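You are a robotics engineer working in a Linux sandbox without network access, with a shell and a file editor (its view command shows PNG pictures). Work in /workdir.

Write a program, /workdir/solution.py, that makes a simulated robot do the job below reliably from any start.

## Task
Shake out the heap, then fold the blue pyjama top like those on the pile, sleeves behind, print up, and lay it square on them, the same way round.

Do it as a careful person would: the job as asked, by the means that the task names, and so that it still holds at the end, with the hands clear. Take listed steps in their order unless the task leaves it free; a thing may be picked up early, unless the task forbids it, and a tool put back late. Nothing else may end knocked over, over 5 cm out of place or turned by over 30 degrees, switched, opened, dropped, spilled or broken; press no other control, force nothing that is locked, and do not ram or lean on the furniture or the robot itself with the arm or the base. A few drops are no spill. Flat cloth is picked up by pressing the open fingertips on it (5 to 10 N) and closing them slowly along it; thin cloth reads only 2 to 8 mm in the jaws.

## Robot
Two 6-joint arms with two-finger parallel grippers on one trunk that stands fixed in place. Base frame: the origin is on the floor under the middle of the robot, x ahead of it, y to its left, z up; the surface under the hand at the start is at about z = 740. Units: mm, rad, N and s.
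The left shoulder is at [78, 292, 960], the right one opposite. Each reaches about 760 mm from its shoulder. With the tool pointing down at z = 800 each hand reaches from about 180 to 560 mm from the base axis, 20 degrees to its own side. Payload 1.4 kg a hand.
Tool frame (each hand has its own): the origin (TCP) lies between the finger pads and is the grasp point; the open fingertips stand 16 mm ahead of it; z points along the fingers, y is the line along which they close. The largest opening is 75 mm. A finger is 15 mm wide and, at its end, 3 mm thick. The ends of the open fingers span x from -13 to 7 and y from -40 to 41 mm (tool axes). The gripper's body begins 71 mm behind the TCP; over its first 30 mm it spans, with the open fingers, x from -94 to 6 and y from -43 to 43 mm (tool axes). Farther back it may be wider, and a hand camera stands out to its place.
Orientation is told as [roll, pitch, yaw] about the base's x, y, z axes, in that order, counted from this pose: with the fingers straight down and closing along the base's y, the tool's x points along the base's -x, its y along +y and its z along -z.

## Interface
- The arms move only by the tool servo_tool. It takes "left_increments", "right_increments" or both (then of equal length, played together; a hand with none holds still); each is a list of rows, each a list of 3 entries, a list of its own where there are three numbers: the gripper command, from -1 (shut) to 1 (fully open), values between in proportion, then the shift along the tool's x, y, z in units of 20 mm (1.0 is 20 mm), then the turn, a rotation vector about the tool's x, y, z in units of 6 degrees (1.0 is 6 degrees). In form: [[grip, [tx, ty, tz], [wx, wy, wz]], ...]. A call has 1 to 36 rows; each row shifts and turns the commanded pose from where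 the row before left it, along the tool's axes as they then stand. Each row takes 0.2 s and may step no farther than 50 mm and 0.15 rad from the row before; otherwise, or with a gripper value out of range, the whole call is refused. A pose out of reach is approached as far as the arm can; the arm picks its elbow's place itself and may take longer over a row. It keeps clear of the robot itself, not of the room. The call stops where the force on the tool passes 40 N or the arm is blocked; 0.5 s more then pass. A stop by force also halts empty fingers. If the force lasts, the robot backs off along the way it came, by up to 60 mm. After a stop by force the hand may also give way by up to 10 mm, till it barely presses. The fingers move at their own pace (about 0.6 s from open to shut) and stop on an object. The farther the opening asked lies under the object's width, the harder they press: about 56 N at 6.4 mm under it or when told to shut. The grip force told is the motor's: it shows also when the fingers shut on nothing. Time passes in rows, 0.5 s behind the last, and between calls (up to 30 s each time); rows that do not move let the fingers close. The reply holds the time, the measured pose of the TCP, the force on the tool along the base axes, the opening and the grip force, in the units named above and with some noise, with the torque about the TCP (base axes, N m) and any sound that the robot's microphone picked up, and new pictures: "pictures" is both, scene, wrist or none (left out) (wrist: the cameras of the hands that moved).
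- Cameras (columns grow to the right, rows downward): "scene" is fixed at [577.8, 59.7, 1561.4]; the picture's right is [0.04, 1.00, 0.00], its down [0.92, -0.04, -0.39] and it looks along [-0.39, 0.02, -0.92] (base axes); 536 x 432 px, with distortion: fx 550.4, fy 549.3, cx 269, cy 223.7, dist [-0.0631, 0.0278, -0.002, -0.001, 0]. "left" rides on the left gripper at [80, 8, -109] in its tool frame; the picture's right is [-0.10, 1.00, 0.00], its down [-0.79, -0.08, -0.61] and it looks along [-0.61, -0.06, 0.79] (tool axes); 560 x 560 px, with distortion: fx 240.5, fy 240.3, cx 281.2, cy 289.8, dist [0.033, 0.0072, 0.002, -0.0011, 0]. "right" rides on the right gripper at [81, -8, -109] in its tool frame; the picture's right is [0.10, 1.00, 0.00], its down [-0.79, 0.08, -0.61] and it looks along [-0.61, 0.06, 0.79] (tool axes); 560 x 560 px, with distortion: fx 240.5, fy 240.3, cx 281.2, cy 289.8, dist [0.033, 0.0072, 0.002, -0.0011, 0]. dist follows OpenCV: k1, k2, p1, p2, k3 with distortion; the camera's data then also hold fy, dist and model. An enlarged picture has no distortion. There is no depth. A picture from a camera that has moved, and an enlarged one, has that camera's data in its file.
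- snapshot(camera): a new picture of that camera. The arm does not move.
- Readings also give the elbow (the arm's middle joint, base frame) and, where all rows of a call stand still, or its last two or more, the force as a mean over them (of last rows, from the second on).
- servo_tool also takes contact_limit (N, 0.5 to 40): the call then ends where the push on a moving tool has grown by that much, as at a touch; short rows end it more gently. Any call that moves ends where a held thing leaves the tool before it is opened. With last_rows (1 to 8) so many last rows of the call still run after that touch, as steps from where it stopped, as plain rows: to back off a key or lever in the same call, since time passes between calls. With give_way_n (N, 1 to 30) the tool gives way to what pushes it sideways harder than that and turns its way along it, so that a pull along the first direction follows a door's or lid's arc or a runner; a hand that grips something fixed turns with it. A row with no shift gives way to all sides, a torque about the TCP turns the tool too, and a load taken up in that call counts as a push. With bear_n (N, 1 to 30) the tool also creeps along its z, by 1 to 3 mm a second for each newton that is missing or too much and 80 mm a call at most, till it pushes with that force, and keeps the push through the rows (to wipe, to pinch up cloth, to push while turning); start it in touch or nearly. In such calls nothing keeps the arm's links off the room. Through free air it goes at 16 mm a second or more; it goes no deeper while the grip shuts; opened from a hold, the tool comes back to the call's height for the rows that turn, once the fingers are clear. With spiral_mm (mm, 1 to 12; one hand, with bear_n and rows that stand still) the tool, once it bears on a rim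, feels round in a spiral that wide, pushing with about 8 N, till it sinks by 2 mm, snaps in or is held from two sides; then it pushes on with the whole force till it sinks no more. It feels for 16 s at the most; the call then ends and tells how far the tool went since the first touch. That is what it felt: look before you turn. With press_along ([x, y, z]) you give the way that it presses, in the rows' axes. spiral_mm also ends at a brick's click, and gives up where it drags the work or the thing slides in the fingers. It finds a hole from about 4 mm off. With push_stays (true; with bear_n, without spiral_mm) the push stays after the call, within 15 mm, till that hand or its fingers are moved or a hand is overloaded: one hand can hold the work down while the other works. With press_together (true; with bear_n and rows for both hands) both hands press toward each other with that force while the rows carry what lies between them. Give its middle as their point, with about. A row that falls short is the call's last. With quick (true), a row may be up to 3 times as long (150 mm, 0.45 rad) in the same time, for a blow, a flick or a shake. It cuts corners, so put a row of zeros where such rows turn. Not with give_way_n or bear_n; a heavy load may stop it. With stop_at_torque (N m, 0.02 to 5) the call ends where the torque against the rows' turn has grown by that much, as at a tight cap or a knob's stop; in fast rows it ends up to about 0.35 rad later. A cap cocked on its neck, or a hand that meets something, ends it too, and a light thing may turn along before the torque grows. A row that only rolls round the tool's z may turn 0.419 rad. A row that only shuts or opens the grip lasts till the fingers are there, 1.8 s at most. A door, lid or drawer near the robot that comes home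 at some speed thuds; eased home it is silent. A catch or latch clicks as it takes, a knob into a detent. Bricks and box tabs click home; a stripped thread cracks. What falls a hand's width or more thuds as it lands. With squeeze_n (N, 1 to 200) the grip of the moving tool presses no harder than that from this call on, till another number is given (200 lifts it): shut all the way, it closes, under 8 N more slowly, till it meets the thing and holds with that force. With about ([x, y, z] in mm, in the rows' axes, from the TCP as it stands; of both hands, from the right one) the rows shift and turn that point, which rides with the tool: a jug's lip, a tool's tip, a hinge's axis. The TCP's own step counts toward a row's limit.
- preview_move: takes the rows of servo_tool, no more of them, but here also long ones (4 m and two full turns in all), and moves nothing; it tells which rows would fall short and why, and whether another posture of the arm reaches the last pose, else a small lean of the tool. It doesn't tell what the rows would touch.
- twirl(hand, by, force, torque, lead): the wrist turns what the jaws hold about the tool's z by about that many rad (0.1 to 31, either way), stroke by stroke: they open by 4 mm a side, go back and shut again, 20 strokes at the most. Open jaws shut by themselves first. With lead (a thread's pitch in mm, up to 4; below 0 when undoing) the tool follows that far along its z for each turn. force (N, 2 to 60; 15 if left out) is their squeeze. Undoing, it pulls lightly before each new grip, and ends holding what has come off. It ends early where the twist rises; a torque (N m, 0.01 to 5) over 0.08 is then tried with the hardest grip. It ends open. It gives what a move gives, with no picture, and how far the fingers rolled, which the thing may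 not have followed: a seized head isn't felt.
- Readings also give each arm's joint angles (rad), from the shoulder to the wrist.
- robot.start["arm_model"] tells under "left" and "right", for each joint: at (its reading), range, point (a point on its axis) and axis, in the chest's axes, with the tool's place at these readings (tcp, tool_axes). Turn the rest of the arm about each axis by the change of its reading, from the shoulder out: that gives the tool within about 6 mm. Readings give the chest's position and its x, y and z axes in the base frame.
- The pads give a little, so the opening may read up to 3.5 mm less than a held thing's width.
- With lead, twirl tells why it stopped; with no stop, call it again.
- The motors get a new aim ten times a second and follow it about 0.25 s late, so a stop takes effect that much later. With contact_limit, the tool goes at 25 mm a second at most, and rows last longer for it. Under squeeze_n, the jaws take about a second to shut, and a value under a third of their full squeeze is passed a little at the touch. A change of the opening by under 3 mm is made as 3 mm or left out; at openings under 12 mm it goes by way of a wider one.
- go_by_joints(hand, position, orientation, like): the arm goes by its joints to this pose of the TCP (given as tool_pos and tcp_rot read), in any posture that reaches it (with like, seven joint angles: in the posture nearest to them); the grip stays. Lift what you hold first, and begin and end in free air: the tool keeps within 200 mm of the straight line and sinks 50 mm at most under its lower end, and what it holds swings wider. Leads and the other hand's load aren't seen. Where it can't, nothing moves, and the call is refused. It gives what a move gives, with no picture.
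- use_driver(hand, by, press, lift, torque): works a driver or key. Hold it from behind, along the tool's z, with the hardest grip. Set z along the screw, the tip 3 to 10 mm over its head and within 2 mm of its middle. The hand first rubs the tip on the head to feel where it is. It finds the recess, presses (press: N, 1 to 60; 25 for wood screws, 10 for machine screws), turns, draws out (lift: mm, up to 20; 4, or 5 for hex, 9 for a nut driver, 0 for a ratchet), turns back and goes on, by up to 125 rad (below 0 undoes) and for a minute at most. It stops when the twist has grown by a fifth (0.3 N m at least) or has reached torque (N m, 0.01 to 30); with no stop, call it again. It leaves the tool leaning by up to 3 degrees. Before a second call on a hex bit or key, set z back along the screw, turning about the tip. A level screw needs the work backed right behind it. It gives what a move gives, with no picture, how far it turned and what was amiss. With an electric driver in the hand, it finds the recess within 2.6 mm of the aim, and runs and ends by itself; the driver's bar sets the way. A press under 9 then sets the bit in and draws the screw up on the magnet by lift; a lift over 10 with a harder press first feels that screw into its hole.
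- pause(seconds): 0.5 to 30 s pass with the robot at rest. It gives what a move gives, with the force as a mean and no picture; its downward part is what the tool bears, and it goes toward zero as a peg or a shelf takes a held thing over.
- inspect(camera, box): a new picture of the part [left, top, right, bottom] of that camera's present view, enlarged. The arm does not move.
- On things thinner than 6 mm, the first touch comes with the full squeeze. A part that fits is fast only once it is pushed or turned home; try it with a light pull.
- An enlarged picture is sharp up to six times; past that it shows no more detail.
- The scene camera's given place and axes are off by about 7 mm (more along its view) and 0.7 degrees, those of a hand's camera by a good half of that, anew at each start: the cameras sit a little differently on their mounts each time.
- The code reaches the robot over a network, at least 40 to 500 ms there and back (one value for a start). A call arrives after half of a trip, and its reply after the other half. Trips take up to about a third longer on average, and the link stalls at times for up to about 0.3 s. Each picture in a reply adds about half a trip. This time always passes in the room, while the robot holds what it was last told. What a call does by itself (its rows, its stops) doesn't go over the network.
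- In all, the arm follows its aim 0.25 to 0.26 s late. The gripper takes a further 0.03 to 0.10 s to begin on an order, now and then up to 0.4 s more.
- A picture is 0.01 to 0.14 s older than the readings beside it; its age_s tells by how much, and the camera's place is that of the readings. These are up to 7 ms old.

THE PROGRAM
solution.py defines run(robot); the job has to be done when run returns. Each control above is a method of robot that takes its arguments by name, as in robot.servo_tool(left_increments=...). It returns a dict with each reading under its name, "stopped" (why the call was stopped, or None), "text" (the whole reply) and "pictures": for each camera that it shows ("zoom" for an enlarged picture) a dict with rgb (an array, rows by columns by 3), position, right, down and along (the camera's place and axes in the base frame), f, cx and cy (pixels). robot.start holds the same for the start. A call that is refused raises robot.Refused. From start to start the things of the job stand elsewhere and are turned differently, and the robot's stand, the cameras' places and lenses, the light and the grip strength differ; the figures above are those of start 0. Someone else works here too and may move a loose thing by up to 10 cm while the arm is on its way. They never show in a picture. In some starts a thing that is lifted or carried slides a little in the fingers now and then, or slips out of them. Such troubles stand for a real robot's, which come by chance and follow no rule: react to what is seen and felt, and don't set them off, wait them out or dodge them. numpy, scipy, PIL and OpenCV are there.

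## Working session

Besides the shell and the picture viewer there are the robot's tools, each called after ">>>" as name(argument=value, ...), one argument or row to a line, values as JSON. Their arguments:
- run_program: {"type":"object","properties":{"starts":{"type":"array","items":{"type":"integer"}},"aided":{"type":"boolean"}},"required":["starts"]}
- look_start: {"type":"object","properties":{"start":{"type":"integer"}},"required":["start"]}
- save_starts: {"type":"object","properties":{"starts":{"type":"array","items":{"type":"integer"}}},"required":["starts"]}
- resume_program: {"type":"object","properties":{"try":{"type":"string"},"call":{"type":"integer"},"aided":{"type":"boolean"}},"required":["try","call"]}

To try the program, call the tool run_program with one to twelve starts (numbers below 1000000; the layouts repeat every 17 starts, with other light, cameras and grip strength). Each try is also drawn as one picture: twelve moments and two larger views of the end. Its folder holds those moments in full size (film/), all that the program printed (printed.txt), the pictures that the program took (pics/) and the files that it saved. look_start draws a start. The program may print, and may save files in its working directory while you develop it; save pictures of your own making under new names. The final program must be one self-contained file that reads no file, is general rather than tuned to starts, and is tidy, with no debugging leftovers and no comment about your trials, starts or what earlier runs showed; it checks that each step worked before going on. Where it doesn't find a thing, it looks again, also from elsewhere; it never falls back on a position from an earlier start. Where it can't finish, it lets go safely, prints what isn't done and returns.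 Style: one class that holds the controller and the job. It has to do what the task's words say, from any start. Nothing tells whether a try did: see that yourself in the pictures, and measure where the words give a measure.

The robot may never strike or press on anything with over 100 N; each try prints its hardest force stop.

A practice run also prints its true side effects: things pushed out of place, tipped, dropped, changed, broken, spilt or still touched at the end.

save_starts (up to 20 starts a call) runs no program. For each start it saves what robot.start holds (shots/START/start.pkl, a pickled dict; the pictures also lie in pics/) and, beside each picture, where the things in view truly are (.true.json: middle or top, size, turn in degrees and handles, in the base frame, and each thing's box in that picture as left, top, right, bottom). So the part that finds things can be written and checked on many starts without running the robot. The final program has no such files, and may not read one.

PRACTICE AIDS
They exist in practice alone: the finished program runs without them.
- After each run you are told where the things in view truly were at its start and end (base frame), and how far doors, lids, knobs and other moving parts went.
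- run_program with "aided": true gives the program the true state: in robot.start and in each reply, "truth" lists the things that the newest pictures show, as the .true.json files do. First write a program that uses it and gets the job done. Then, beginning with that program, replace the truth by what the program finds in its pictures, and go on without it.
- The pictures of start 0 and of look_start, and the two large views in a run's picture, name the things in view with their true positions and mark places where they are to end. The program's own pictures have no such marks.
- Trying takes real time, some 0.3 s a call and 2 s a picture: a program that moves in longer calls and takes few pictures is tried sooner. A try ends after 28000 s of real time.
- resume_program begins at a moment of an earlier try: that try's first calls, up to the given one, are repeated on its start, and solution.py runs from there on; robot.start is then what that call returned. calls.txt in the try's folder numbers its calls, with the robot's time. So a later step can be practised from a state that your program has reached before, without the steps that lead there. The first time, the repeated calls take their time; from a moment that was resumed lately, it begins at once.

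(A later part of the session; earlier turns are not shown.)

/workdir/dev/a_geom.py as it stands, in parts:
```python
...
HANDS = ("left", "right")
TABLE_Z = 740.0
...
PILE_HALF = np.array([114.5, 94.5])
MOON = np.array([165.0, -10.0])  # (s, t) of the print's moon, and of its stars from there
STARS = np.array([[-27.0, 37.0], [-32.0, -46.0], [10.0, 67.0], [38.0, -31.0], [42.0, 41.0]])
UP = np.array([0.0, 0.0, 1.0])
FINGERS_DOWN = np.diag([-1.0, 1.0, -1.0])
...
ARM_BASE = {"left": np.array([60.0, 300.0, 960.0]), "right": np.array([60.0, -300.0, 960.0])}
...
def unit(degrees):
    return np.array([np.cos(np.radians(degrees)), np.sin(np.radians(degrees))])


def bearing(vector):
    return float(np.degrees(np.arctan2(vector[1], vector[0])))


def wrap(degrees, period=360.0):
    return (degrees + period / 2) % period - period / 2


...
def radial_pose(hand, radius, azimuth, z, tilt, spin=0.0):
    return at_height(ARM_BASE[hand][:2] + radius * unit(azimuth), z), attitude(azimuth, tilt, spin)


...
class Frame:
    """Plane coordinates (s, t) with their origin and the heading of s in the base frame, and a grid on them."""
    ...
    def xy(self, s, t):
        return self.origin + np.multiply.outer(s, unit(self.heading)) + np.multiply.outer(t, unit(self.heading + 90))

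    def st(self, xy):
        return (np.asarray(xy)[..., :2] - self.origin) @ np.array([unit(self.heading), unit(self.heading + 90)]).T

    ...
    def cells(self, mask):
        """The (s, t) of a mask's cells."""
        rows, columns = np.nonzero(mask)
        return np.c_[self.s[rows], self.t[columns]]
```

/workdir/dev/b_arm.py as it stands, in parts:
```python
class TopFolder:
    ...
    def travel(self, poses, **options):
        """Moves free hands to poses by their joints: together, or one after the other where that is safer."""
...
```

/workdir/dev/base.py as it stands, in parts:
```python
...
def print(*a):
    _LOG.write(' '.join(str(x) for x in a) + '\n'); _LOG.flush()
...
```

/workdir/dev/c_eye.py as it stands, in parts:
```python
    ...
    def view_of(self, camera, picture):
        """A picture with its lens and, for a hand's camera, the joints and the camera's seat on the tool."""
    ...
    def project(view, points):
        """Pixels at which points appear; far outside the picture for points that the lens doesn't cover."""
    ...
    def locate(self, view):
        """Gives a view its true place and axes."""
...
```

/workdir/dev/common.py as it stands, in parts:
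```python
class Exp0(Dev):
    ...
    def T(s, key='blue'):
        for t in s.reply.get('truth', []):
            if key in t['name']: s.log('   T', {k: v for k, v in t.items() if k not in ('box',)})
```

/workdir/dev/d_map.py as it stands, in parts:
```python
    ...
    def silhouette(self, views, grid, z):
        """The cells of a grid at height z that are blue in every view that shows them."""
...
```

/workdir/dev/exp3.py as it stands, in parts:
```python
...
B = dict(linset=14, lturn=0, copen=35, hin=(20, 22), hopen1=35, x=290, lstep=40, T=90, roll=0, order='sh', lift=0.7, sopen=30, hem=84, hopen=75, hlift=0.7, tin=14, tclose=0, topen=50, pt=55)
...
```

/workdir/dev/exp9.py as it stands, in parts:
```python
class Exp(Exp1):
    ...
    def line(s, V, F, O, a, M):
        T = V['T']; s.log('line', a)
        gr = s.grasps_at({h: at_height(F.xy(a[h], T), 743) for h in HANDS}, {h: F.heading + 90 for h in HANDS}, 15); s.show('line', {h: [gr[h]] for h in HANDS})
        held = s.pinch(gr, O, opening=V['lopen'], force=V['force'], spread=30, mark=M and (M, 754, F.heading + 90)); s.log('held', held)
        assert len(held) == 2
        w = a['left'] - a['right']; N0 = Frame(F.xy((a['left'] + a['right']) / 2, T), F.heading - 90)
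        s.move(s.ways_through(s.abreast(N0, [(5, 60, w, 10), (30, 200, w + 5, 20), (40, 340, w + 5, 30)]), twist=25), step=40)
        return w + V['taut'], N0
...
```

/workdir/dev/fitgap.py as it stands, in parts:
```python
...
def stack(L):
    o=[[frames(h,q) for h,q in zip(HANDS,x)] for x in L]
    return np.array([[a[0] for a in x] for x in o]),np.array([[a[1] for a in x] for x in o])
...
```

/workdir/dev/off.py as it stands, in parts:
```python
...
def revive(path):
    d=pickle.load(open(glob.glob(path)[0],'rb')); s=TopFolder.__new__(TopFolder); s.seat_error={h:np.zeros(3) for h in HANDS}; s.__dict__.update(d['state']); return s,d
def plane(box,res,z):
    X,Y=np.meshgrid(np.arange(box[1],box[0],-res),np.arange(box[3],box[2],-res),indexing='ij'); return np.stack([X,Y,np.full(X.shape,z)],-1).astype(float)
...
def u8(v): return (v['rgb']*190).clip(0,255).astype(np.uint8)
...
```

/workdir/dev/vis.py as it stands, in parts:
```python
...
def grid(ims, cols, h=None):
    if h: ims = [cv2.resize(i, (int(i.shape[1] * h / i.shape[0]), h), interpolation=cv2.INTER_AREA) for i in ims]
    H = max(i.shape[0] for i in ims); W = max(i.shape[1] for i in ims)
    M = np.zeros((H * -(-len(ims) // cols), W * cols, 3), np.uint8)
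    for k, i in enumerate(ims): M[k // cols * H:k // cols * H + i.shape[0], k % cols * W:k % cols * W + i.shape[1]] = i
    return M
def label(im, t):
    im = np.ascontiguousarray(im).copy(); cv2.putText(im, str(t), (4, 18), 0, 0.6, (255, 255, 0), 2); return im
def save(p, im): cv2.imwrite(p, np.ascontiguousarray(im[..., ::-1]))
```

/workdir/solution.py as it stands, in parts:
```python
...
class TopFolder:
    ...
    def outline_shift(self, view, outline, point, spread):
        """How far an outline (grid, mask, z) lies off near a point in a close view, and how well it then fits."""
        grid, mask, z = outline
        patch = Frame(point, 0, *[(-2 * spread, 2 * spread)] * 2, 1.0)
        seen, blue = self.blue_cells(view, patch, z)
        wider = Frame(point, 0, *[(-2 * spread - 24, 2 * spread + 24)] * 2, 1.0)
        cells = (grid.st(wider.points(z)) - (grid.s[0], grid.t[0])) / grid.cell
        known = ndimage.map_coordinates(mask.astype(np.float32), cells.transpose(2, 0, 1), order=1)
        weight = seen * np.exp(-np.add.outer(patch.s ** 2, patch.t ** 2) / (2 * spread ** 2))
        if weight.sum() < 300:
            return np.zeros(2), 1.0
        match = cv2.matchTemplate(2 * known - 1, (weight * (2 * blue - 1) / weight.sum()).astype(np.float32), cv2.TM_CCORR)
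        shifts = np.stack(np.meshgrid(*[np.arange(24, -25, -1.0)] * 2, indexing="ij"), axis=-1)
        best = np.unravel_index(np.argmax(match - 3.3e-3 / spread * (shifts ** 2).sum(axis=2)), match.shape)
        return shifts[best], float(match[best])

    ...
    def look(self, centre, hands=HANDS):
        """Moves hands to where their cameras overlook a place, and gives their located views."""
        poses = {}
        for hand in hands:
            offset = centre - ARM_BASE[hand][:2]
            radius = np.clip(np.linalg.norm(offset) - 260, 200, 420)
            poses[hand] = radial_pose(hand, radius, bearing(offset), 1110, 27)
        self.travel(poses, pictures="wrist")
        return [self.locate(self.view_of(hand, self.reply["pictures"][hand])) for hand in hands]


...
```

View /workdir/tmp/a.png

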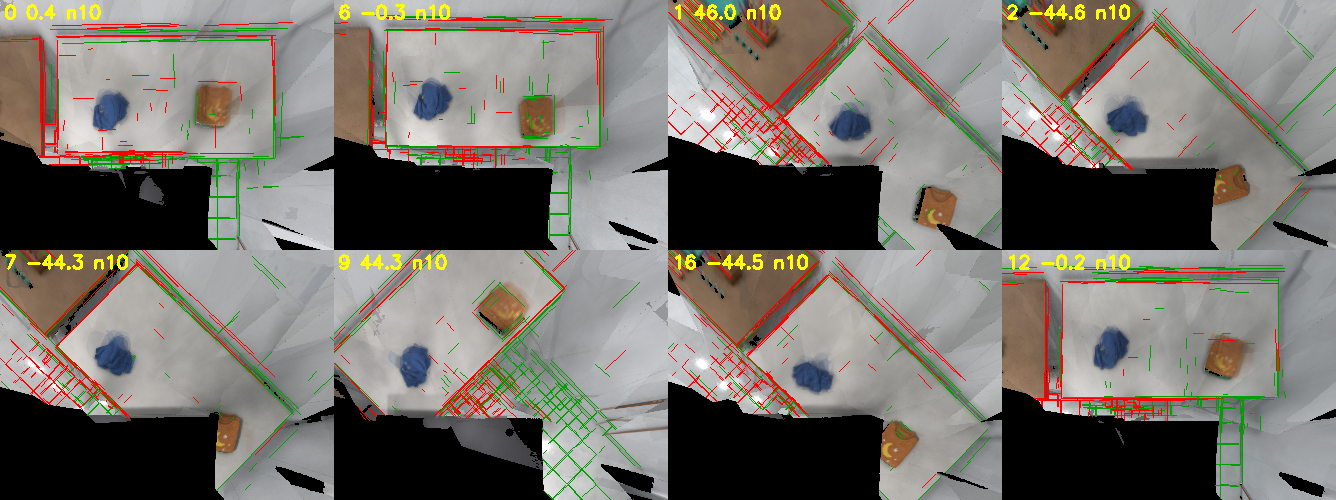

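```bash
cd /workdir; export OMP_NUM_THREADS=1
cat > tmp/tb2.py <<'E'
exec(open('/workdir/dev/off.py').read())
def find_table(self, views, inside):
    ends = []
    for view in views:
        rays = np.stack(view["lines"][:2], axis=1) @ view["rotation"].T
        rays = rays[(rays[..., 2] < -0.2).all(axis=1) & (view["lines"][2] > 30)]
        ends.append(view["position"][:2] - rays[..., :2] / rays[..., 2:] * (view["position"][2] - TABLE_Z))
    self.table = []
    for heading in self.room_yaw + np.arange(4) * 90:
        outward, along = Frame((0, 0), heading).st(np.concatenate(ends)).transpose(2, 1, 0)
        length, offset = np.abs(along[1] - along[0]), outward.mean(axis=0)
        least = max(point @ unit(heading) for point in inside) + 90
        keep = (np.abs(outward[1] - outward[0]) < 0.05 * length) & (offset > least) & (length > 60)
        length, offset = np.minimum(length[keep], 400), offset[keep]
        support = (np.abs(offset[:, None] - offset) < 12) @ length
        edge = offset[support > 500].min() if (support > 500).any() else least + 40
        near = np.abs(offset - edge) < 20
        self.table.append((unit(heading), np.average(offset[near], weights=length[near]) if near.any() else edge, int(length[near].sum()), int(support[offset<edge-25].max(initial=0))))
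P=dict(zip(range(17),[(519,-519,-94),(-82,-829,-107),(49,-592,-162),(375,-511,-121),(423,-600,-116),(341,-684,-100),(440,-460,-86),(52,-578,-103),(491,-574,-64),(800,-260,-50),(543,-655,-90),(456,-610,-63),(498,-571,-90),(501,-613,-68),(480,-676,-114),(409,-653,-103),(3,-598,-129)]))
for k in range(17):
    s,d=revive(f'tmp/sv{k}.pkl'); views=[v for v in d['views'] if v['camera']!='scene']
    g=Frame((450,0),0,(-350,350),(-550,450)); m=s.silhouette(views[2:],g,744); C=g.cells(m); c=g.xy(*C.mean(0))
    find_table(s,views,[c,np.array(P[k][:2])]); T=s.table
    H = cv2.convexHull(C.astype(np.float32))[:, 0]; D = np.linalg.norm(H[:, None] - H, axis=2); i, j = np.unravel_index(D.argmax(), D.shape)
    ends = sorted([g.xy(*H[i]), g.xy(*H[j])], key=lambda p: -p[1])
    t=[t for t in sum([x or [] for x in d['truths']],[]) if 'blue' in t['name']][0]; o=np.array(t['own_corners'])[:,:2]
    print(k,round(s.room_yaw),[(int(t[1]),t[2],t[3]) for t in T],'size',int(T[0][1]+T[2][1]),int(T[1][1]+T[3][1]),'heap',c.round(),'ax',round(bearing(ends[0]-ends[1])),int(D.max()),'own',round(bearing(o[2]-o[3])), np.array(ends).round().tolist())
E
python3 tmp/tb2.py
```

```text
0 0 [(905, 2828, 233), (403, 1476, 63), (-236, 2540, 112), (677, 947, 0)] size 669 1081 heap [472.  97.] ax 124 221 own -58 [[398.0, 178.0], [522.0, -6.0]]
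1 46 [(331, 1109, 492), (-402, 1152, 0), (966, 555, 0), (956, 1759, 400)] size 1297 553 heap [ 399. -336.] ax 94 226 own -96 [[392.0, -222.0], [408.0, -448.0]]
2 -45 [(824, 3652, 0), (594, 2396, 393), (-118, 3900, 461), (711, 722, 0)] size 706 1306 heap [428.   4.] ax 76 234 own -115 [[462.0, 118.0], [406.0, -110.0]]
3 0 [(849, 945, 192), (408, 1430, 0), (-235, 1408, 0), (680, 842, 0)] size 613 1088 heap [365. 140.] ax 145 225 own -36 [[266.0, 192.0], [452.0, 64.0]]
4 0 [(926, 4225, 400), (294, 1886, 400), (-240, 3834, 71), (716, 1168, 0)] size 686 1011 heap [496.  44.] ax 124 229 own -54 [[422.0, 134.0], [550.0, -56.0]]
5 0 [(861, 1751, 400), (346, 2211, 0), (-227, 2725, 0), (949, 1884, 0)] size 634 1295 heap [439.  76.] ax 119 229 own -59 [[376.0, 172.0], [488.0, -28.0]]
6 0 [(969, 3104, 89), (446, 2002, 135), (-273, 3665, 342), (663, 1085, 395)] size 695 1110 heap [538. 167.] ax 115 234 own -70 [[478.0, 274.0], [578.0, 62.0]]
7 -44 [(822, 4982, 189), (696, 2118, 399), (-122, 3797, 282), (598, 807, 0)] size 699 1295 heap [497.  73.] ax 54 236 own -126 [[558.0, 174.0], [420.0, -18.0]]
8 0 [(914, 4956, 400), (338, 2164, 130), (-222, 2760, 82), (698, 1190, 0)] size 692 1037 heap [491.  24.] ax 152 232 own -42 [[400.0, 96.0], [606.0, -12.0]]
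9 44 [(917, 2517, 0), (203, 1105, 0), (-216, 2897, 218), (1080, 2057, 205)] size 700 1284 heap [453. 265.] ax 154 235 own -26 [[340.0, 304.0], [552.0, 202.0]]
10 1 [(978, 4799, 214), (336, 2314, 0), (-282, 3931, 0), (927, 800, 85)] size 695 1263 heap [456.  94.] ax 122 239 own -57 [[382.0, 190.0], [510.0, -12.0]]
11 0 [(863, 3594, 488), (342, 1804, 400), (-251, 981, 0), (708, 657, 0)] size 612 1051 heap [463.  45.] ax 114 228 own -67 [[408.0, 144.0], [502.0, -64.0]]
12 0 [(960, 3140, 0), (398, 1495, 176), (-266, 3386, 0), (685, 1123, 0)] size 693 1083 heap [553. 103.] ax 123 231 own -56 [[478.0, 196.0], [604.0, 2.0]]
13 0 [(715, 542, 141), (336, 2685, 131), (-280, 3463, 0), (706, 698, 0)] size 434 1043 heap [475.  89.] ax 116 236 own -63 [[410.0, 188.0], [514.0, -24.0]]
14 -1 [(867, 2380, 400), (358, 1516, 400), (-224, 2588, 0), (943, 1559, 0)] size 643 1302 heap [373.  92.] ax 122 239 own -57 [[298.0, 186.0], [426.0, -16.0]]
15 0 [(812, 2353, 400), (399, 1395, 0), (-248, 1697, 0), (896, 1337, 91)] size 563 1296 heap [405. 143.] ax 99 226 own -80 [[384.0, 250.0], [418.0, 26.0]]
16 -44 [(877, 4469, 290), (552, 2296, 303), (-174, 4150, 216), (777, 680, 111)] size 702 1329 heap [ 389. -112.] ax 61 238 own -122 [[444.0, -6.0], [328.0, -214.0]]
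```

```bash
cd /workdir; export OMP_NUM_THREADS=1; cat > tmp/tb3.py <<'E'
exec(open('/workdir/dev/off.py').read())
P=dict(zip(range(17),[(519,-519,-94),(-82,-829,-107),(49,-592,-162),(375,-511,-121),(423,-600,-116),(341,-684,-100),(440,-460,-86),(52,-578,-103),(491,-574,-64),(800,-260,-50),(543,-655,-90),(456,-610,-63),(498,-571,-90),(501,-613,-68),(480,-676,-114),(409,-653,-103),(3,-598,-129)]))
ims=[]
for k,idx in ((1,(2,4,6,8)),(13,(2,4,6,8)),(15,(3,5,7,9))):
    s,d=revive(f'tmp/sv{k}.pkl'); views=[v for v in d['views'] if v['camera']!='scene']
    for i in idx:
        v=views[i]; im=u8(v).copy(); a,b,l=v['lines']
        for p,q,n in zip(a,b,l):
            if n>30:
                u=[s.project(v,v['position']+(v['rotation']@r)[None]*100) for r in (p,q)]
                cv2.line(im,*[(int(x[0][0]),int(x[1][0])) for x in u],(255,0,0),1)
        ims.append(label(im,f'{k} {i}'))
save('tmp/a.png',grid(ims,4,h=380))
E
python3 tmp/tb3.py
```

```text
(no output)
```

View /workdir/tmp/a.png

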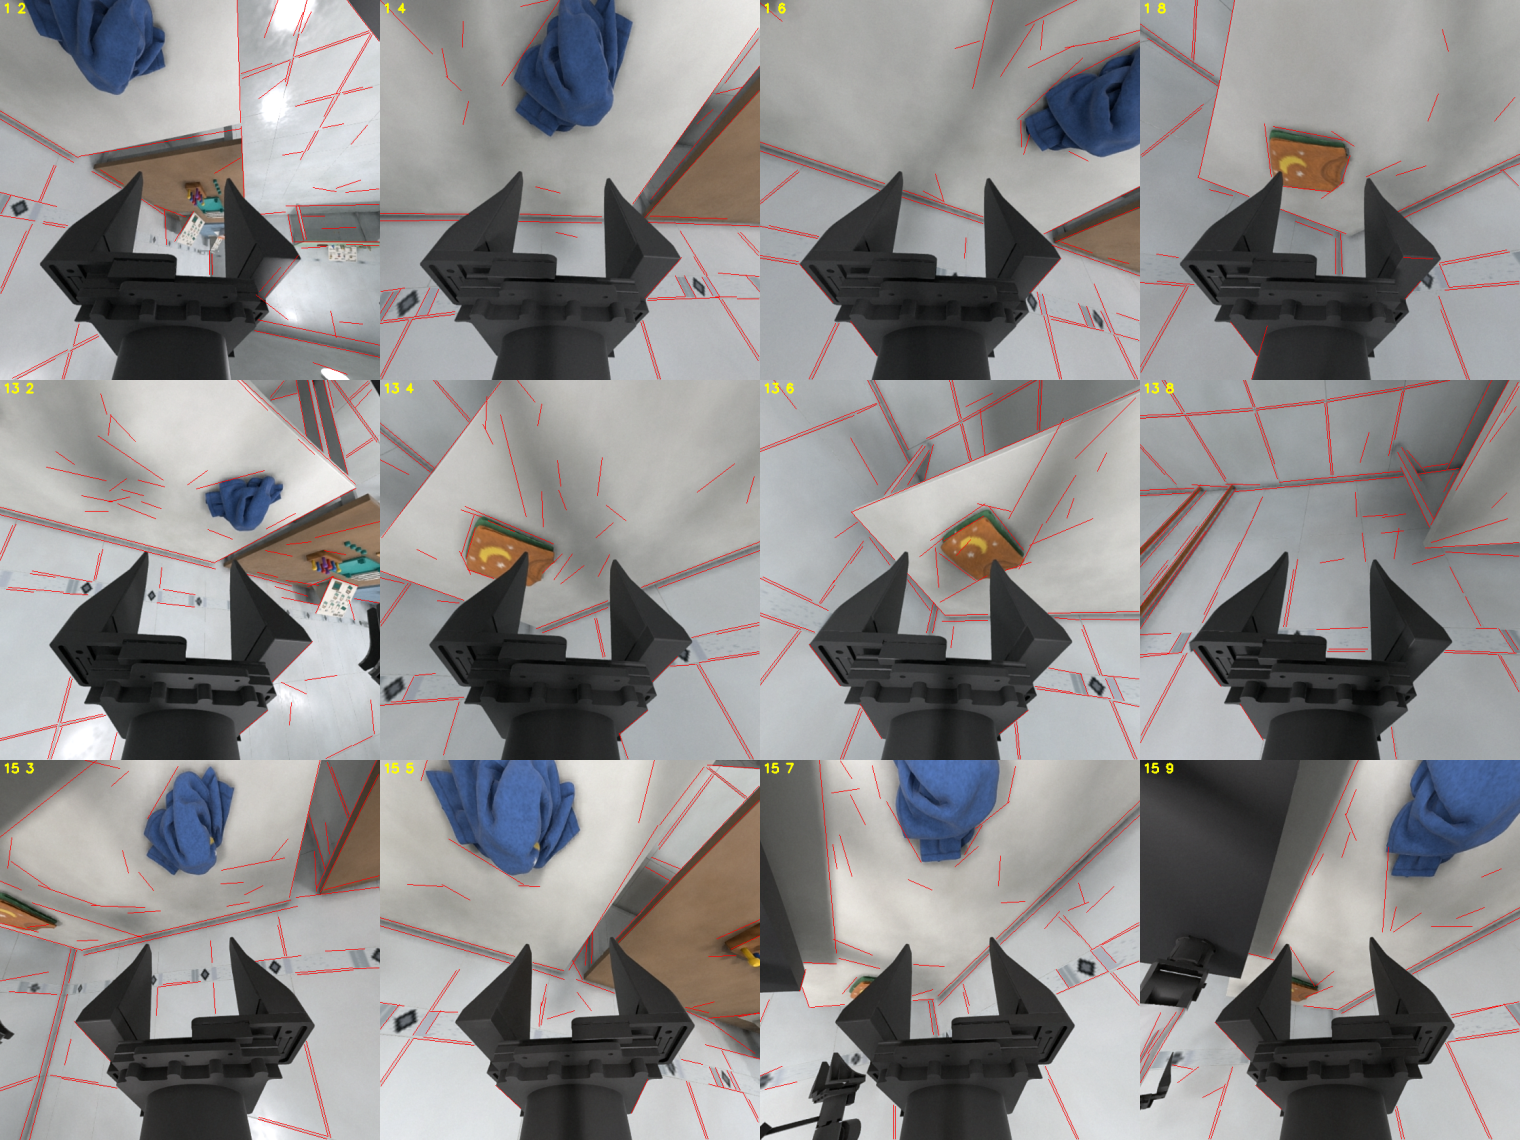

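```bash
cd /workdir; export OMP_NUM_THREADS=1; cat > tmp/tb2.py <<'E'
exec(open('/workdir/dev/off.py').read())
def find_table(self, views, things):
    ends = []
    for view in views:
        rays = np.stack(view["lines"][:2], axis=1) @ view["rotation"].T
        rays = rays[(rays[..., 2] < -0.2).all(axis=1) & (view["lines"][2] > 30)]
        points = view["position"] - rays / rays[..., 2:] * (view["position"][2] - TABLE_Z)
        shares = np.linspace(0.1, 0.9, 9)[:, None]
        u, v = self.project(view, points[:, :1] * shares + points[:, 1:] * (1 - shares))
        grey = cv2.GaussianBlur(view["rgb"].mean(axis=2), (0, 0), 1)
        step = ndimage.map_coordinates(cv2.morphologyEx(grey, cv2.MORPH_GRADIENT, np.ones((5, 5))), [v, u], order=1)
        ends.append(points[np.median(step, axis=1) > TH])
    ends = np.concatenate(ends)
    for thing in things:
        ends = ends[np.linalg.norm(ends[..., :2] - thing, axis=2).max(axis=1) > 260]
    self.table = []
    for heading in self.room_yaw + np.arange(4) * 90:
        outward, along = Frame((0, 0), heading).st(ends).transpose(2, 1, 0)
        length, offset = np.abs(along[1] - along[0]), outward.mean(axis=0)
        least = max(thing @ unit(heading) for thing in things) + 90
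        keep = (np.abs(outward[1] - outward[0]) < 0.05 * length) & (offset > least)
        length, offset = np.minimum(length[keep], 400), offset[keep]
        support = (np.abs(offset[:, None] - offset) < 12) @ length
        edge = offset[support > 450].min() if (support > 450).any() else least + 40
        near = np.abs(offset - edge) < 20
        self.table.append((unit(heading), np.average(offset[near], weights=length[near]) if near.any() else edge, int(length[near].sum()), int(support[offset<edge-25].max(initial=0))))
P=dict(zip(range(17),[(519,-519,-94),(-82,-829,-107),(49,-592,-162),(375,-511,-121),(423,-600,-116),(341,-684,-100),(440,-460,-86),(52,-578,-103),(491,-574,-64),(800,-260,-50),(543,-655,-90),(456,-610,-63),(498,-571,-90),(501,-613,-68),(480,-676,-114),(409,-653,-103),(3,-598,-129)]))
for TH in (0.04,0.06):
  for k in range(17):
    s,d=revive(f'tmp/sv{k}.pkl'); views=[v for v in d['views'] if v['camera']!='scene']
    g=Frame((450,0),0,(-350,350),(-550,450)); m=s.silhouette(views[2:],g,744); C=g.cells(m); c=g.xy(*C.mean(0))
    find_table(s,views,[c,np.array(P[k][:2])]); T=s.table
    print(k,round(s.room_yaw),[(int(t[1]),t[2],t[3]) for t in T],'size',int(T[0][1]+T[2][1]),int(T[1][1]+T[3][1]))
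E
python3 tmp/tb2.py
```

```text
0 0 [(905, 2828, 139), (401, 1412, 104), (-235, 2480, 137), (677, 947, 0)] size 669 1079
1 46 [(190, 604, 179), (-402, 1152, 0), (966, 555, 0), (956, 1759, 400)] size 1156 553
2 -45 [(824, 3652, 0), (594, 2474, 445), (-206, 461, 0), (711, 722, 0)] size 617 1305
3 0 [(850, 868, 192), (408, 1452, 0), (-239, 1001, 0), (680, 947, 0)] size 611 1089
4 0 [(926, 4279, 400), (294, 1886, 114), (-240, 3785, 71), (716, 1275, 0)] size 686 1011
5 0 [(861, 1751, 400), (346, 2241, 0), (-227, 2695, 0), (949, 1884, 0)] size 634 1296
6 0 [(969, 3104, 0), (441, 1829, 135), (-273, 3740, 150), (663, 1085, 0)] size 695 1105
7 -44 [(822, 4982, 189), (695, 2259, 420), (-118, 3463, 282), (598, 807, 0)] size 703 1293
8 0 [(907, 1645, 400), (338, 2280, 130), (-225, 2163, 82), (698, 1190, 0)] size 681 1037
9 44 [(917, 2517, 0), (203, 1105, 0), (-216, 2867, 0), (1080, 2057, 0)] size 700 1284
10 1 [(978, 4857, 214), (325, 885, 119), (-282, 3967, 0), (927, 800, 85)] size 695 1252
11 0 [(863, 3594, 391), (342, 1853, 400), (-247, 929, 0), (708, 657, 0)] size 616 1051
12 0 [(960, 3140, 0), (398, 1495, 176), (-272, 2094, 0), (685, 1182, 0)] size 687 1083
13 0 [(977, 4193, 400), (329, 1633, 172), (-280, 3362, 0), (706, 698, 0)] size 696 1036
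14 -1 [(867, 2380, 400), (358, 1545, 400), (-223, 2511, 0), (943, 1559, 0)] size 643 1302
15 0 [(812, 2353, 400), (399, 1444, 0), (-248, 1297, 0), (896, 1337, 0)] size 564 1295
16 -44 [(877, 4342, 290), (552, 2321, 276), (-174, 3576, 216), (777, 680, 111)] size 702 1329
0 0 [(905, 2417, 0), (401, 1412, 85), (-233, 2965, 137), (677, 947, 0)] size 672 1079
1 46 [(191, 501, 99), (-402, 1152, 0), (966, 555, 0), (967, 3047, 400)] size 1157 564
2 -45 [(825, 3252, 0), (594, 2474, 393), (-206, 461, 0), (711, 722, 0)] size 618 1305
3 0 [(872, 2649, 0), (407, 1359, 0), (-237, 892, 0), (680, 947, 0)] size 634 1087
4 0 [(930, 3886, 400), (294, 1886, 114), (-240, 3530, 71), (716, 1275, 0)] size 689 1011
5 0 [(865, 2367, 400), (346, 2241, 0), (-227, 2695, 0), (950, 1789, 0)] size 638 1297
6 0 [(970, 2977, 0), (441, 1829, 135), (-273, 3796, 150), (663, 1085, 0)] size 696 1105
7 -44 [(822, 4982, 0), (695, 2096, 315), (-118, 3388, 282), (598, 807, 0)] size 703 1294
8 0 [(916, 4494, 400), (349, 1822, 130), (-219, 3864, 82), (698, 1190, 0)] size 697 1047
9 44 [(917, 2517, 0), (203, 1105, 0), (-216, 2867, 0), (1080, 2057, 0)] size 700 1284
10 1 [(981, 4588, 214), (343, 1999, 119), (-282, 3835, 0), (927, 800, 0)] size 698 1271
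11 0 [(865, 3731, 391), (342, 1853, 0), (-249, 800, 0), (708, 657, 0)] size 615 1051
12 0 [(960, 3140, 0), (398, 1495, 176), (-272, 2094, 0), (685, 1182, 0)] size 687 1083
13 0 [(977, 4099, 400), (343, 1987, 131), (-280, 3324, 0), (706, 698, 0)] size 696 1050
14 -1 [(868, 2295, 400), (358, 1545, 0), (-223, 2511, 0), (943, 1559, 0)] size 644 1302
15 0 [(819, 3193, 400), (399, 1444, 0), (-248, 1297, 0), (896, 1337, 0)] size 570 1295
16 -44 [(877, 4278, 290), (551, 2222, 276), (-174, 2834, 216), (777, 680, 111)] size 703 1329
```

```bash
cd /workdir; export OMP_NUM_THREADS=1; python3 - <<'E'
s=open('tmp/tb2.py').read()
s=s.replace('''        least = max(thing @ unit(heading) for thing in things) + 90
        keep = (np.abs(outward[1] - outward[0]) < 0.05 * length) & (offset > least)
        length, offset = np.minimum(length[keep], 400), offset[keep]
''','''        inside = Frame((0, 0), heading).st(np.array(things))
        least = inside[:, 0].max() + 90
        keep = (np.abs(outward[1] - outward[0]) < 0.05 * length) & (offset > least)
        length, offset = np.ptp(np.clip(along, inside[:, 1].min() - 130, inside[:, 1].max() + 130), axis=0)[keep], offset[keep]
''').replace('support > 450','support > 300').replace('(0.04,0.06)','(0.05,)')
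open('tmp/tb2.py','w').write(s)
E
python3 tmp/tb2.py
```

```text
0 0 [(904, 1580, 139), (402, 1009, 0), (-236, 2417, 0), (895, 988, 0)] size 668 1297
1 46 [(331, 360, 0), (-269, 878, 0), (783, 0, 0), (967, 2843, 0)] size 1114 698
2 -45 [(826, 3061, 0), (595, 1516, 0), (-116, 1342, 0), (713, 536, 0)] size 709 1309
3 0 [(871, 2154, 0), (406, 826, 0), (-237, 949, 0), (900, 827, 0)] size 634 1307
4 0 [(930, 3893, 0), (294, 1472, 0), (-240, 3568, 0), (990, 966, 0)] size 690 1284
5 0 [(863, 1886, 0), (354, 1121, 0), (-227, 2908, 0), (951, 1032, 0)] size 636 1306
6 0 [(972, 3812, 0), (444, 1121, 0), (-272, 3516, 0), (839, 1083, 0)] size 700 1284
7 -44 [(821, 4545, 0), (697, 1242, 0), (-116, 1808, 0), (597, 474, 0)] size 704 1294
8 0 [(916, 4131, 0), (349, 1190, 0), (-219, 3535, 0), (951, 1003, 0)] size 697 1300
9 44 [(916, 1922, 0), (202, 433, 0), (-216, 4571, 0), (1082, 1486, 0)] size 700 1285
10 1 [(981, 4225, 0), (344, 1504, 0), (-283, 4390, 0), (926, 398, 0)] size 698 1270
11 0 [(866, 3957, 0), (342, 1174, 0), (-247, 878, 0), (950, 872, 0)] size 618 1292
12 0 [(962, 3240, 0), (398, 1086, 0), (-271, 1875, 0), (898, 1080, 0)] size 691 1297
13 0 [(977, 4592, 0), (344, 1253, 0), (-281, 3639, 0), (938, 893, 0)] size 696 1282
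14 -1 [(868, 2384, 0), (359, 1346, 0), (-224, 2627, 0), (943, 1108, 0)] size 643 1302
15 0 [(810, 2465, 0), (399, 871, 0), (-248, 1332, 0), (901, 808, 0)] size 562 1301
16 -44 [(878, 3418, 0), (554, 1093, 0), (-177, 611, 0), (554, 0, 0)] size 701 1109
```

```bash
cd /workdir; export OMP_NUM_THREADS=1; cat > tmp/col.py <<'E'
exec(open('/workdir/dev/off.py').read())
np.set_printoptions(precision=2)
ims=[]
for f in sorted(glob.glob('runs/023_start*/03_pile.pkl')):
    s,d=revive(f); v=d['views'][0]; F=Frame(*d['frame']); g=Frame(F.origin,F.heading,(20,210),(-70,70),1.5)
    im=cv2.remap(v['rgb'],*s.project(v,g.points(782)),cv2.INTER_LINEAR).reshape(-1,3)
    r=im[:,1]/im[:,0]; moon=im[(r>np.percentile(r,91))&(im[:,2]<0.6*im[:,0])]
    s2,d2=revive(f.replace('03_pile','02_flat')); v2=d2['views'][0]; F2=Frame(*d2['frame']); g=Frame(F2.origin,F2.heading,(100,260),(-90,90),1.5)
    b=cv2.remap(v2['rgb'],*s.project(v2,g.points(746)),cv2.INTER_LINEAR).reshape(-1,3)
    print(f[14:17],'orange',np.median(im,0),'moon',np.median(moon,0),'blue',np.median(b,0),'moon',np.median(b[b[:,0]>1.4*b[:,2]],0))
    ims.append(u8(v)[:300,100:460]); 
save('tmp/a.png',grid(ims[:8],4))
E
python3 tmp/col.py
```

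```text
11/ orange [0.87 0.56 0.32] moon [1.18 0.99 0.41] blue [0.31 0.43 0.64] moon [1.05 0.9  0.49]
14/ orange [0.9  0.57 0.32] moon [1.18 1.   0.41] blue [0.3  0.41 0.6 ] moon [0.96 0.84 0.44]
15/ orange [0.9  0.58 0.33] moon [1.24 1.05 0.42] blue [0.31 0.43 0.65] moon [1.06 0.91 0.46]
20/ orange [0.97 0.61 0.35] moon [1.28 1.07 0.44] blue [0.34 0.46 0.69] moon [1.12 0.97 0.51]
22/ orange [0.88 0.56 0.33] moon [1.18 1.   0.42] blue [0.32 0.44 0.65] moon [1.04 0.91 0.49]
28/ orange [0.73 0.46 0.27] moon [1.   0.84 0.36] blue [0.32 0.45 0.67] moon [1.1  0.96 0.5 ]
3/0 orange [0.83 0.53 0.3 ] moon [1.09 0.92 0.39] blue [0.34 0.47 0.69] moon [1.1  0.95 0.51]
4/0 orange [0.94 0.6  0.34] moon [1.27 1.08 0.45] blue [0.29 0.4  0.6 ] moon [0.94 0.82 0.44]
5/0 orange [0.78 0.49 0.28] moon [1.06 0.89 0.36] blue [0.34 0.46 0.68] moon [1.1  0.96 0.51]
6/0 orange [0.89 0.57 0.33] moon [1.2  1.01 0.42] blue [0.31 0.43 0.63] moon [1.02 0.88 0.45]
```

View /workdir/tmp/a.png

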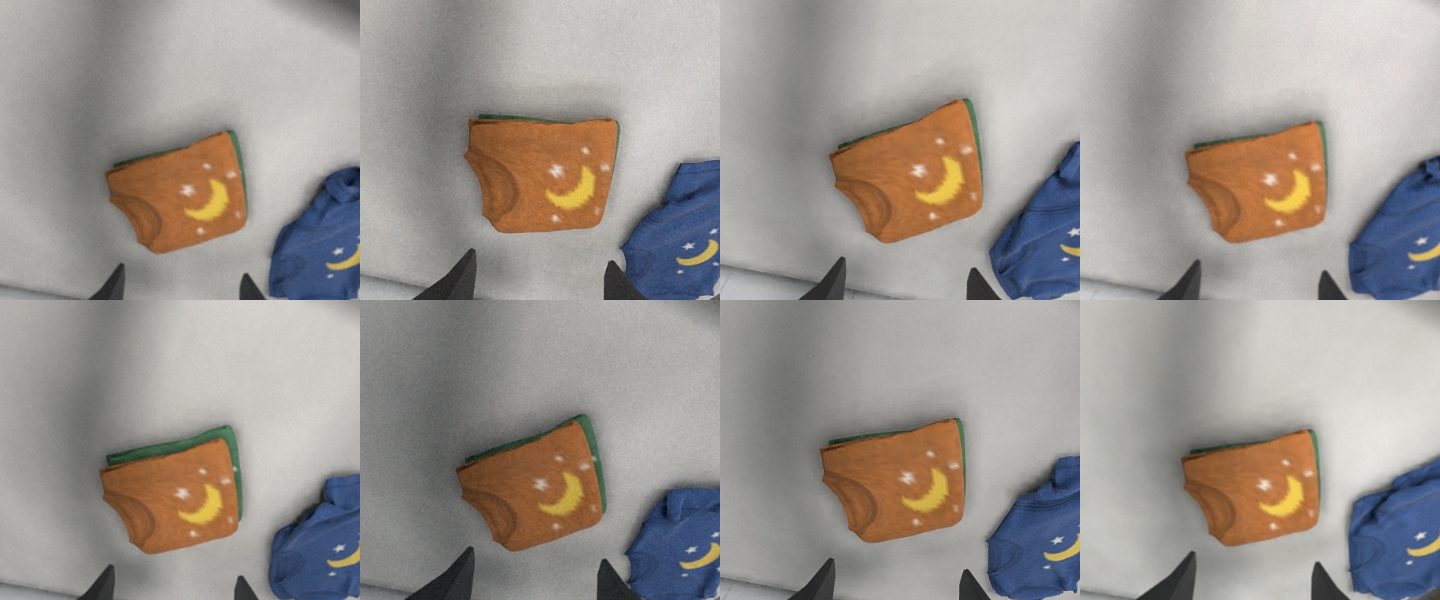

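```bash
cd /workdir; export OMP_NUM_THREADS=1; cp dev/d_map.py old/d_map_023.py; cp dev/g_pile.py old/g_pile_023.py; cp dev/e_hand.py old/e_hand_023.py; cat > dev/d_map.py <<'E'
    @staticmethod
    def colours(view):
        """Masks of a picture, by name: the blue top, the pile, its top garment, the print's moon and the robot's parts."""
        def filled(mask):
            return ndimage.binary_fill_holes(cv2.morphologyEx(mask.astype(np.uint8), cv2.MORPH_CLOSE, np.ones((3, 3))))

        if "masks" not in view:
            rgb = cv2.GaussianBlur(view["rgb"], (0, 0), 0.7)
            red, green, blue = rgb.transpose(2, 0, 1)
            ground = (blue > 1.45 * red + 0.015) & (blue > 1.15 * green)
            coloured = rgb.max(axis=2) > 1.5 * rgb.min(axis=2) + 0.03
            top, moon = filled(ground), (red > 1.4 * blue + 0.02) & (green > 0.75 * red) & (green < red)
            dark = ~top & ~coloured & (rgb.max(axis=2) < 0.4)
            dark = cv2.dilate(cv2.morphologyEx(dark.astype(np.uint8), cv2.MORPH_OPEN, np.ones((4, 4))), np.ones((7, 7))) > 0
            enclosed = cv2.morphologyEx((ground | dark).astype(np.uint8), cv2.MORPH_CLOSE, np.ones((21, 21))) > 0
            view["masks"] = dict(top=top, pile=filled(coloured | ground), upper=filled(red > 1.9 * blue + 0.02) & ~top, moon=moon,
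                                 print=moon | enclosed & (red > 0.75 * blue) & ~dark, clear=~dark)
        return view["masks"]

    def on_grid(self, view, grid, z, *names):
        """Which cells of a grid at height z a view shows, and which of them lie in the named masks."""
        masks, (u, v) = self.colours(view), self.project(view, grid.points(z))
        return [cv2.remap(masks["clear"].astype(np.uint8), u, v, cv2.INTER_NEAREST) > 0] + [
            cv2.remap(masks[name].astype(np.float32), u, v, cv2.INTER_LINEAR, borderMode=cv2.BORDER_REPLICATE) > 0.5
            for name in names]

    def outline_shift(self, view, outline, point, spread):
        """How far an outline (grid, mask, z) lies off near a point in a close view, and how well it then fits."""
        grid, mask, z = outline
        patch = Frame(point, 0, *[(-2 * spread, 2 * spread)] * 2, 1.0)
        seen, blue = self.on_grid(view, patch, z, "top")
        wider = Frame(point, 0, *[(-2 * spread - 24, 2 * spread + 24)] * 2, 1.0)
        cells = (grid.st(wider.points(z)) - (grid.s[0], grid.t[0])) / grid.cell
        known = ndimage.map_coordinates(mask.astype(np.float32), cells.transpose(2, 0, 1), order=1)
        weight = seen * np.exp(-np.add.outer(patch.s ** 2, patch.t ** 2) / (2 * spread ** 2))
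        if weight.sum() < 300:
            return np.zeros(2), 1.0
        match = cv2.matchTemplate(2 * known - 1, (weight * (2 * blue - 1) / weight.sum()).astype(np.float32), cv2.TM_CCORR)
        shifts = np.stack(np.meshgrid(*[np.arange(24, -25, -1.0)] * 2, indexing="ij"), axis=-1)
        best = np.unravel_index(np.argmax(match - 3.3e-3 / spread * (shifts ** 2).sum(axis=2)), match.shape)
        return shifts[best], float(match[best])

    def patches(self, views, grid, heights, name):
        """The patches of a grid that lie in a mask at each height and in each view that shows them, largest first."""
        inside, outside = np.zeros(grid.shape, bool), np.zeros(grid.shape, bool)
        for view, z in itertools.product(views, heights):
            seen, within = self.on_grid(view, grid, z, name)
            inside |= seen & within
            outside |= seen & ~within
        labels = ndimage.label(ndimage.binary_opening(inside & ~outside))[0]
        order = np.argsort(-np.bincount(labels.ravel())[1:])[:6]
        return [ndimage.binary_fill_holes(labels == index + 1) for index in order]

    def silhouette(self, views, grid, z):
        """The cells of a grid at height z that the blue top covers."""
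        return (self.patches(views, grid, [z], "top") + [np.zeros(grid.shape, bool)])[0]

    def print_frame(self, view, guess, z, shift=120, twist=30):
        """The garment's frame near a guess, from its print at height z, or None if the view doesn't show enough of it."""
        grid = Frame(guess.xy(*MOON), guess.heading, *[(-shift - 80, shift + 81)] * 2)
        seen, printed = self.on_grid(view, grid, z, "print")
        picture = cv2.GaussianBlur((seen * (2.0 * printed - 1)).astype(np.float32), (0, 0), 0.8)
        twists, fits = np.arange(-twist, twist + 1, 2.0), []
        for angle in twists:
            cells = Frame((0, 0), angle).st(Frame((0, 0), 0, (-80, 81), (-80, 81)).points(0))
            outer, inner, *stars = (np.clip((radius - np.linalg.norm(cells - (s, t), axis=2)) / 3 + 0.5, 0, 1)
                                    for s, t, radius in PRINT_DISCS)
            pattern = np.maximum(outer - inner, 0) + 1.5 * sum(stars)
            fits.append(cv2.matchTemplate(picture, (pattern / pattern.sum()).astype(np.float32), cv2.TM_CCORR))
        fits = np.array(fits)
        if fits.max() < 0.2:
            return None
        best = ndimage.label(fits > fits.max() - 0.06)[0]
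        index, s, t = ndimage.center_of_mass((fits - fits.max() + 0.06) * (best == best.flat[fits.argmax()]))
        heading = guess.heading + twists[0] + 2 * index
        self.last_fit = fits.max()
        return Frame(Frame(grid.xy(grid.cell * s - shift, grid.cell * t - shift), heading).xy(*-MOON), heading)

    def look(self, centre, hands=HANDS):
        """Moves hands to where their cameras overlook a place, and gives their located views."""
        poses = {}
        for hand in hands:
            offset = centre - ARM_BASE[hand][:2]
            radius = np.clip(np.linalg.norm(offset) - 260, 200, 420)
            poses[hand] = radial_pose(hand, radius, bearing(offset), 1110, 27)
        self.travel(poses, pictures="wrist")
        return [self.locate(self.view_of(hand, self.reply["pictures"][hand])) for hand in hands]

E
python3 - <<'E'
s=open('/workdir/dev/a_geom.py').read()
s=s.replace('''MOON = np.array([165.0, -10.0])  # (s, t) of the print's moon, and of its stars from there
STARS = np.array([[-27.0, 37.0], [-32.0, -46.0], [10.0, 67.0], [38.0, -31.0], [42.0, 41.0]])
''','''MOON = np.array([165.0, -10.0])  # (s, t) of the middle of the print's moon
# The print as discs (s and t from there, radius): the moon, the bite out of it, and the stars.
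PRINT_DISCS = [(-8.8, 11.2, 39.8), (-24.1, 30.3, 33.1), (-27, 37, 8), (-32, -46, 5), (10, 67, 5), (38, -31, 5), (42, 41, 5)]
''')
open('/workdir/dev/a_geom.py','w').write(s)
E
cat > tmp/pf.py <<'E'
exec(open('/workdir/dev/off.py').read())
STARS = np.array([[-27.0, 37.0], [-32.0, -46.0], [10.0, 67.0], [38.0, -31.0], [42.0, 41.0]])
class Old(TopFolder):
    exec(__import__('textwrap').dedent(open('old/d_map_023.py').read()))
for f in sorted(glob.glob('runs/023_start*/0*_flat.pkl'))+sorted(glob.glob('runs/023_start*/0*_hem.pkl')):
    s,d=revive(f); o=Old.__new__(Old); F=Frame(*d['frame']); z=746 if 'flat' in f else 754; out=[]
    for v in d['views']:
        t0=time.time(); A=s.print_frame(v,F,z); t=time.time()-t0; B=o.print_frame(v,F.xy(165,0),z)
        out.append(f'{s.last_fit:.2f} '+(str(B.st(A.xy(*MOON))-MOON)+' %.1f'%wrap(A.heading-B.heading) if A and B else f'{A is not None} {B is not None}'))
    print(f[14:],out,round(t,2))
E
python3 tmp/pf.py
```

```text
11/02_flat.pkl ['0.89 [ 0.1 -0.4] -0.0', '0.86 [-0.1 -0.4] -0.0'] 0.27
13/02_flat.pkl ['0.86 [-0.2 -0.7] 0.2', '0.82 [ 0.1 -0.1] 0.2'] 0.36
14/02_flat.pkl ['0.90 [-0.2 -0. ] -0.4', '0.87 [ 0.1 -0. ] -0.5'] 0.23
15/02_flat.pkl ['0.85 [-0.6  0.1] 0.1', '0.83 [-0.4  0.3] -0.2'] 0.28
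20/02_flat.pkl ['0.88 [-0.3 -0.5] 0.1', '0.88 [ 0.4 -0.1] 0.0'] 0.26
22/02_flat.pkl ['0.89 [-0.1 -0.3] -0.0', '0.85 [ 0.4 -0. ] 0.1'] 0.25
28/02_flat.pkl ['0.84 [-0.4  0.1] -0.1', '0.78 [-0.3 -1. ] -0.1'] 0.25
3/02_flat.pkl ['0.92 [-0.2 -0.4] -0.2', '0.86 [0.1 0.1] -0.5'] 0.25
4/02_flat.pkl ['0.86 [-0.4 -0.3] 0.3', '0.83 [ 0.3 -0.7] 0.4'] 0.25
5/02_flat.pkl ['0.89 [-0.1 -0.6] 0.1', '0.87 [0.3 0. ] 0.5'] 0.27
6/02_flat.pkl ['0.87 [0.2 0.3] 0.1', '0.91 [0.4 0. ] -0.1'] 0.34
11/04_hem.pkl ['0.69 [1.  0.4] 1.7', '0.80 [-0.1 -0.9] -0.0'] 0.34
14/04_hem.pkl ['0.84 [-0.5 -0.1] -0.0', '0.84 [ 0.1 -0.6] 0.1'] 0.33
15/04_hem.pkl ['0.70 [-0.8  0.1] -0.4', '0.66 [0.7 2.7] 0.8'] 0.31
20/04_hem.pkl ['0.72 [0.3 0.3] 0.7', '0.85 [-0.2 -0.9] -1.0'] 0.38
22/04_hem.pkl ['0.80 [ 0.3 -0.1] 0.3', '0.79 [0.3 0. ] -0.2'] 0.39
28/04_hem.pkl ['0.76 [ 0.5 -0.4] 0.7', '0.78 [ 0.  -0.6] 0.8'] 0.4
3/04_hem.pkl ['0.81 [-0.1 -0.3] -0.3', '0.82 [ 0.1 -0.7] 0.4'] 0.26
4/04_hem.pkl ['0.74 [-0.2 -0.1] -0.3', '0.82 [-0.4 -1.2] -0.4'] 0.23
5/04_hem.pkl ['0.81 [-0.3 -0.4] -0.2', '0.85 [-0.2 -1.1] 0.5'] 0.22
6/04_hem.pkl ['0.62 [0.3 1.1] -0.7', '0.79 [-0.3 -0.1] 1.6'] 0.23
```

```bash
cd /workdir; export OMP_NUM_THREADS=1; cat > tmp/pp.py <<'E'
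exec(open('/workdir/dev/off.py').read())
def box_of(grid, mask):
    cells = grid.cells(mask)
    heading = cv2.minAreaRect(cells.astype(np.float32))[2]
    frames = [Frame(grid.xy(*cells.mean(axis=0)), grid.heading + heading + turned) for turned in (0, 90)]
    return max(frames, key=lambda frame: frame.st(grid.xy(*cells.T))[:, 0].std())
R=[]
for f in sorted(glob.glob('runs/02[1-3]_start*/0*_pile.pkl')):
    s,d=revive(f); F=Frame(*d['frame']); Q=Frame(F.xy(114.5,0),F.heading+180); v=d['views'][0]
    g=Frame(Q.origin,0,(-220,220),(-220,220),1.5); m=s.patches([v],g,(770,780),'upper')[0]; B=box_of(g,m)
    if abs(wrap(B.heading-Q.heading))>90: B.heading+=180
    P=Q.st(g.xy(*g.cells(m).T)); moon=Q.st(g.xy(*g.cells(s.on_grid(v,g,782,'moon')[1]&m).mean(0)))
    e=[np.median([f(P[abs(P[:,1-ax]-c)<2,ax]) for c in range(-60,61,10)]) for ax in (0,1) for f in (np.min,np.max)]
    M=s.print_frame(v,F,782)
    R.append([*Q.st(B.origin),wrap(B.heading-Q.heading),*e,P[:,0].max(),*moon,m.sum()*2.25/1000, *(Q.st(M.xy(*MOON)) if M else (0,0)), wrap(M.heading-F.heading) if M else 0])
R=np.array(R); print(len(R)); print('centroid s t, heading, fold, neck, sides, tips, moon, area, tmoon, thead'); print(R.mean(0)); print(R.std(0)); print(R[:6])
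P=dict(zip(range(17),[(519,-519,-94),(-82,-829,-107),(49,-592,-162),(375,-511,-121),(423,-600,-116),(341,-684,-100),(440,-460,-86),(52,-578,-103),(491,-574,-64),(800,-260,-50),(543,-655,-90),(456,-610,-63),(498,-571,-90),(501,-613,-68),(480,-676,-114),(409,-653,-103),(3,-598,-129)]))
for k in range(17):
    s,d=revive(f'tmp/sv{k}.pkl'); views=[v for v in d['views'] if v['camera']!='scene']
    t=[t for t in sum([x or [] for x in d['truths']],[]) if 'orange' in t['name']][0]; Q=Frame(t['centre'],t['yaw']+90)
    g=Frame((0,0),0,(-400,1100),(-1100,700),5); ms=s.patches(views,g,[775],'upper')
    print(k,t['centre'],t['yaw'],[(int(m.sum()*25/1000),Q.st(box_of(g,m).origin).round().tolist(),round(wrap(box_of(g,m).heading-Q.heading,180))) for m in ms if m.sum()>30], [int((s.on_grid(v,g,775,'upper')[1]&ms[0]).mean()/ms[0].mean()*10) for v in views])
E
python3 tmp/pp.py
```

```text
29
centroid s t, heading, fold, neck, sides, tips, moon, area, tmoon, thead
[  -3.7   -2.6    0.3 -105.7   94.4  -85.7   83.3  102.2  -48.5   11.2   33.3  -53.5   10.1   -1.6]
[7.  6.7 1.  7.3 6.9 7.6 6.4 6.6 7.  6.8 0.6 7.2 6.6 0.7]
[[  -4.4   -8.4    1.3 -102.8   92.   -92.    75.9   97.7  -47.9    1.3   32.1  -51.1    3.5   -0.9]
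 [  -2.8    2.     0.9 -104.6   95.4  -80.1   88.   103.2  -44.1   15.5   33.2  -52.6   14.    -1.2]
 [  -3.9   -8.5   -1.6 -106.3   94.9  -92.8   77.7  103.5  -45.9    5.8   33.8  -53.6    5.2   -2.6]
 [ -24.1   -8.     1.4 -126.3   74.8  -93.8   79.5   84.   -66.6    2.8   34.2  -74.     4.5   -0.4]
 [  -6.5    3.9   -0.2 -108.4   92.8  -79.6   90.6   99.   -52.    17.8   33.3  -56.6   16.2   -1.2]
 [   7.6   -0.4   -0.1  -93.9  105.7  -81.5   84.7  113.   -38.5   12.9   32.9  -41.9   12.3   -1.8]]
0 [519.0, -519.0, 771.0] -94.0 [(27, [-12.0, 5.0], -86)] [9, 0, 7, 10, 8, 0, 7, 5, 0, 10]
1 [-82.0, -829.0, 771.0] -107.0 [(31, [-6.0, -3.0], 0), (1, [667.0, 1203.0], 25)] [0, 0, 0, 0, 0, 0, 0, 4, 10, 0]
2 [49.0, -592.0, 771.0] -162.0 [(28, [2.0, -12.0], 3), (5, [-662.0, 1162.0], 64)] [0, 0, 0, 0, 0, 0, 3, 2, 10, 0]
3 [375.0, -511.0, 771.0] -121.0 [(26, [-25.0, 3.0], -87)] [0, 0, 0, 9, 9, 0, 10, 0, 0, 7]
4 [423.0, -600.0, 771.0] -116.0 [(25, [-19.0, 5.0], -88), (1, [-509.0, 1150.0], -64), (1, [-457.0, 1167.0], 82)] [7, 0, 0, 9, 9, 0, 10, 0, 0, 9]
5 [341.0, -684.0, 771.0] -100.0 [(24, [-23.0, -0.0], -86), (1, [-151.0, 1366.0], 10)] [0, 0, 0, 9, 9, 0, 10, 0, 9, 3]
6 [440.0, -460.0, 771.0] -86.0 [(30, [-10.0, 9.0], 2)] [9, 0, 9, 9, 10, 0, 10, 3, 0, 9]
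7 [52.0, -578.0, 771.0] -103.0 [(22, [6.0, -24.0], 6), (6, [689.0, 1258.0], 55)] [0, 0, 0, 0, 0, 0, 3, 2, 10, 1]
8 [491.0, -574.0, 771.0] -64.0 [(29, [-21.0, 4.0], 3), (1, [541.0, 1137.0], -26)] [7, 0, 3, 10, 8, 0, 9, 6, 0, 9]Traceback (most recent call last):
  File "/workdir/tmp/pp.py", line 20, in <module>
    t=[t for t in sum([x or [] for x in d['truths']],[]) if 'orange' in t['name']][0]; Q=Frame(t['centre'],t['yaw']+90)
      ~~~~~~~~~~~~~~~~~~~~~~~~~~~~~~~~~~~~~~~~~~~~~~~~~~~~~~~~~~~~~~~~~~~~~~~~~~~~^^^
IndexError: list index out of range
```

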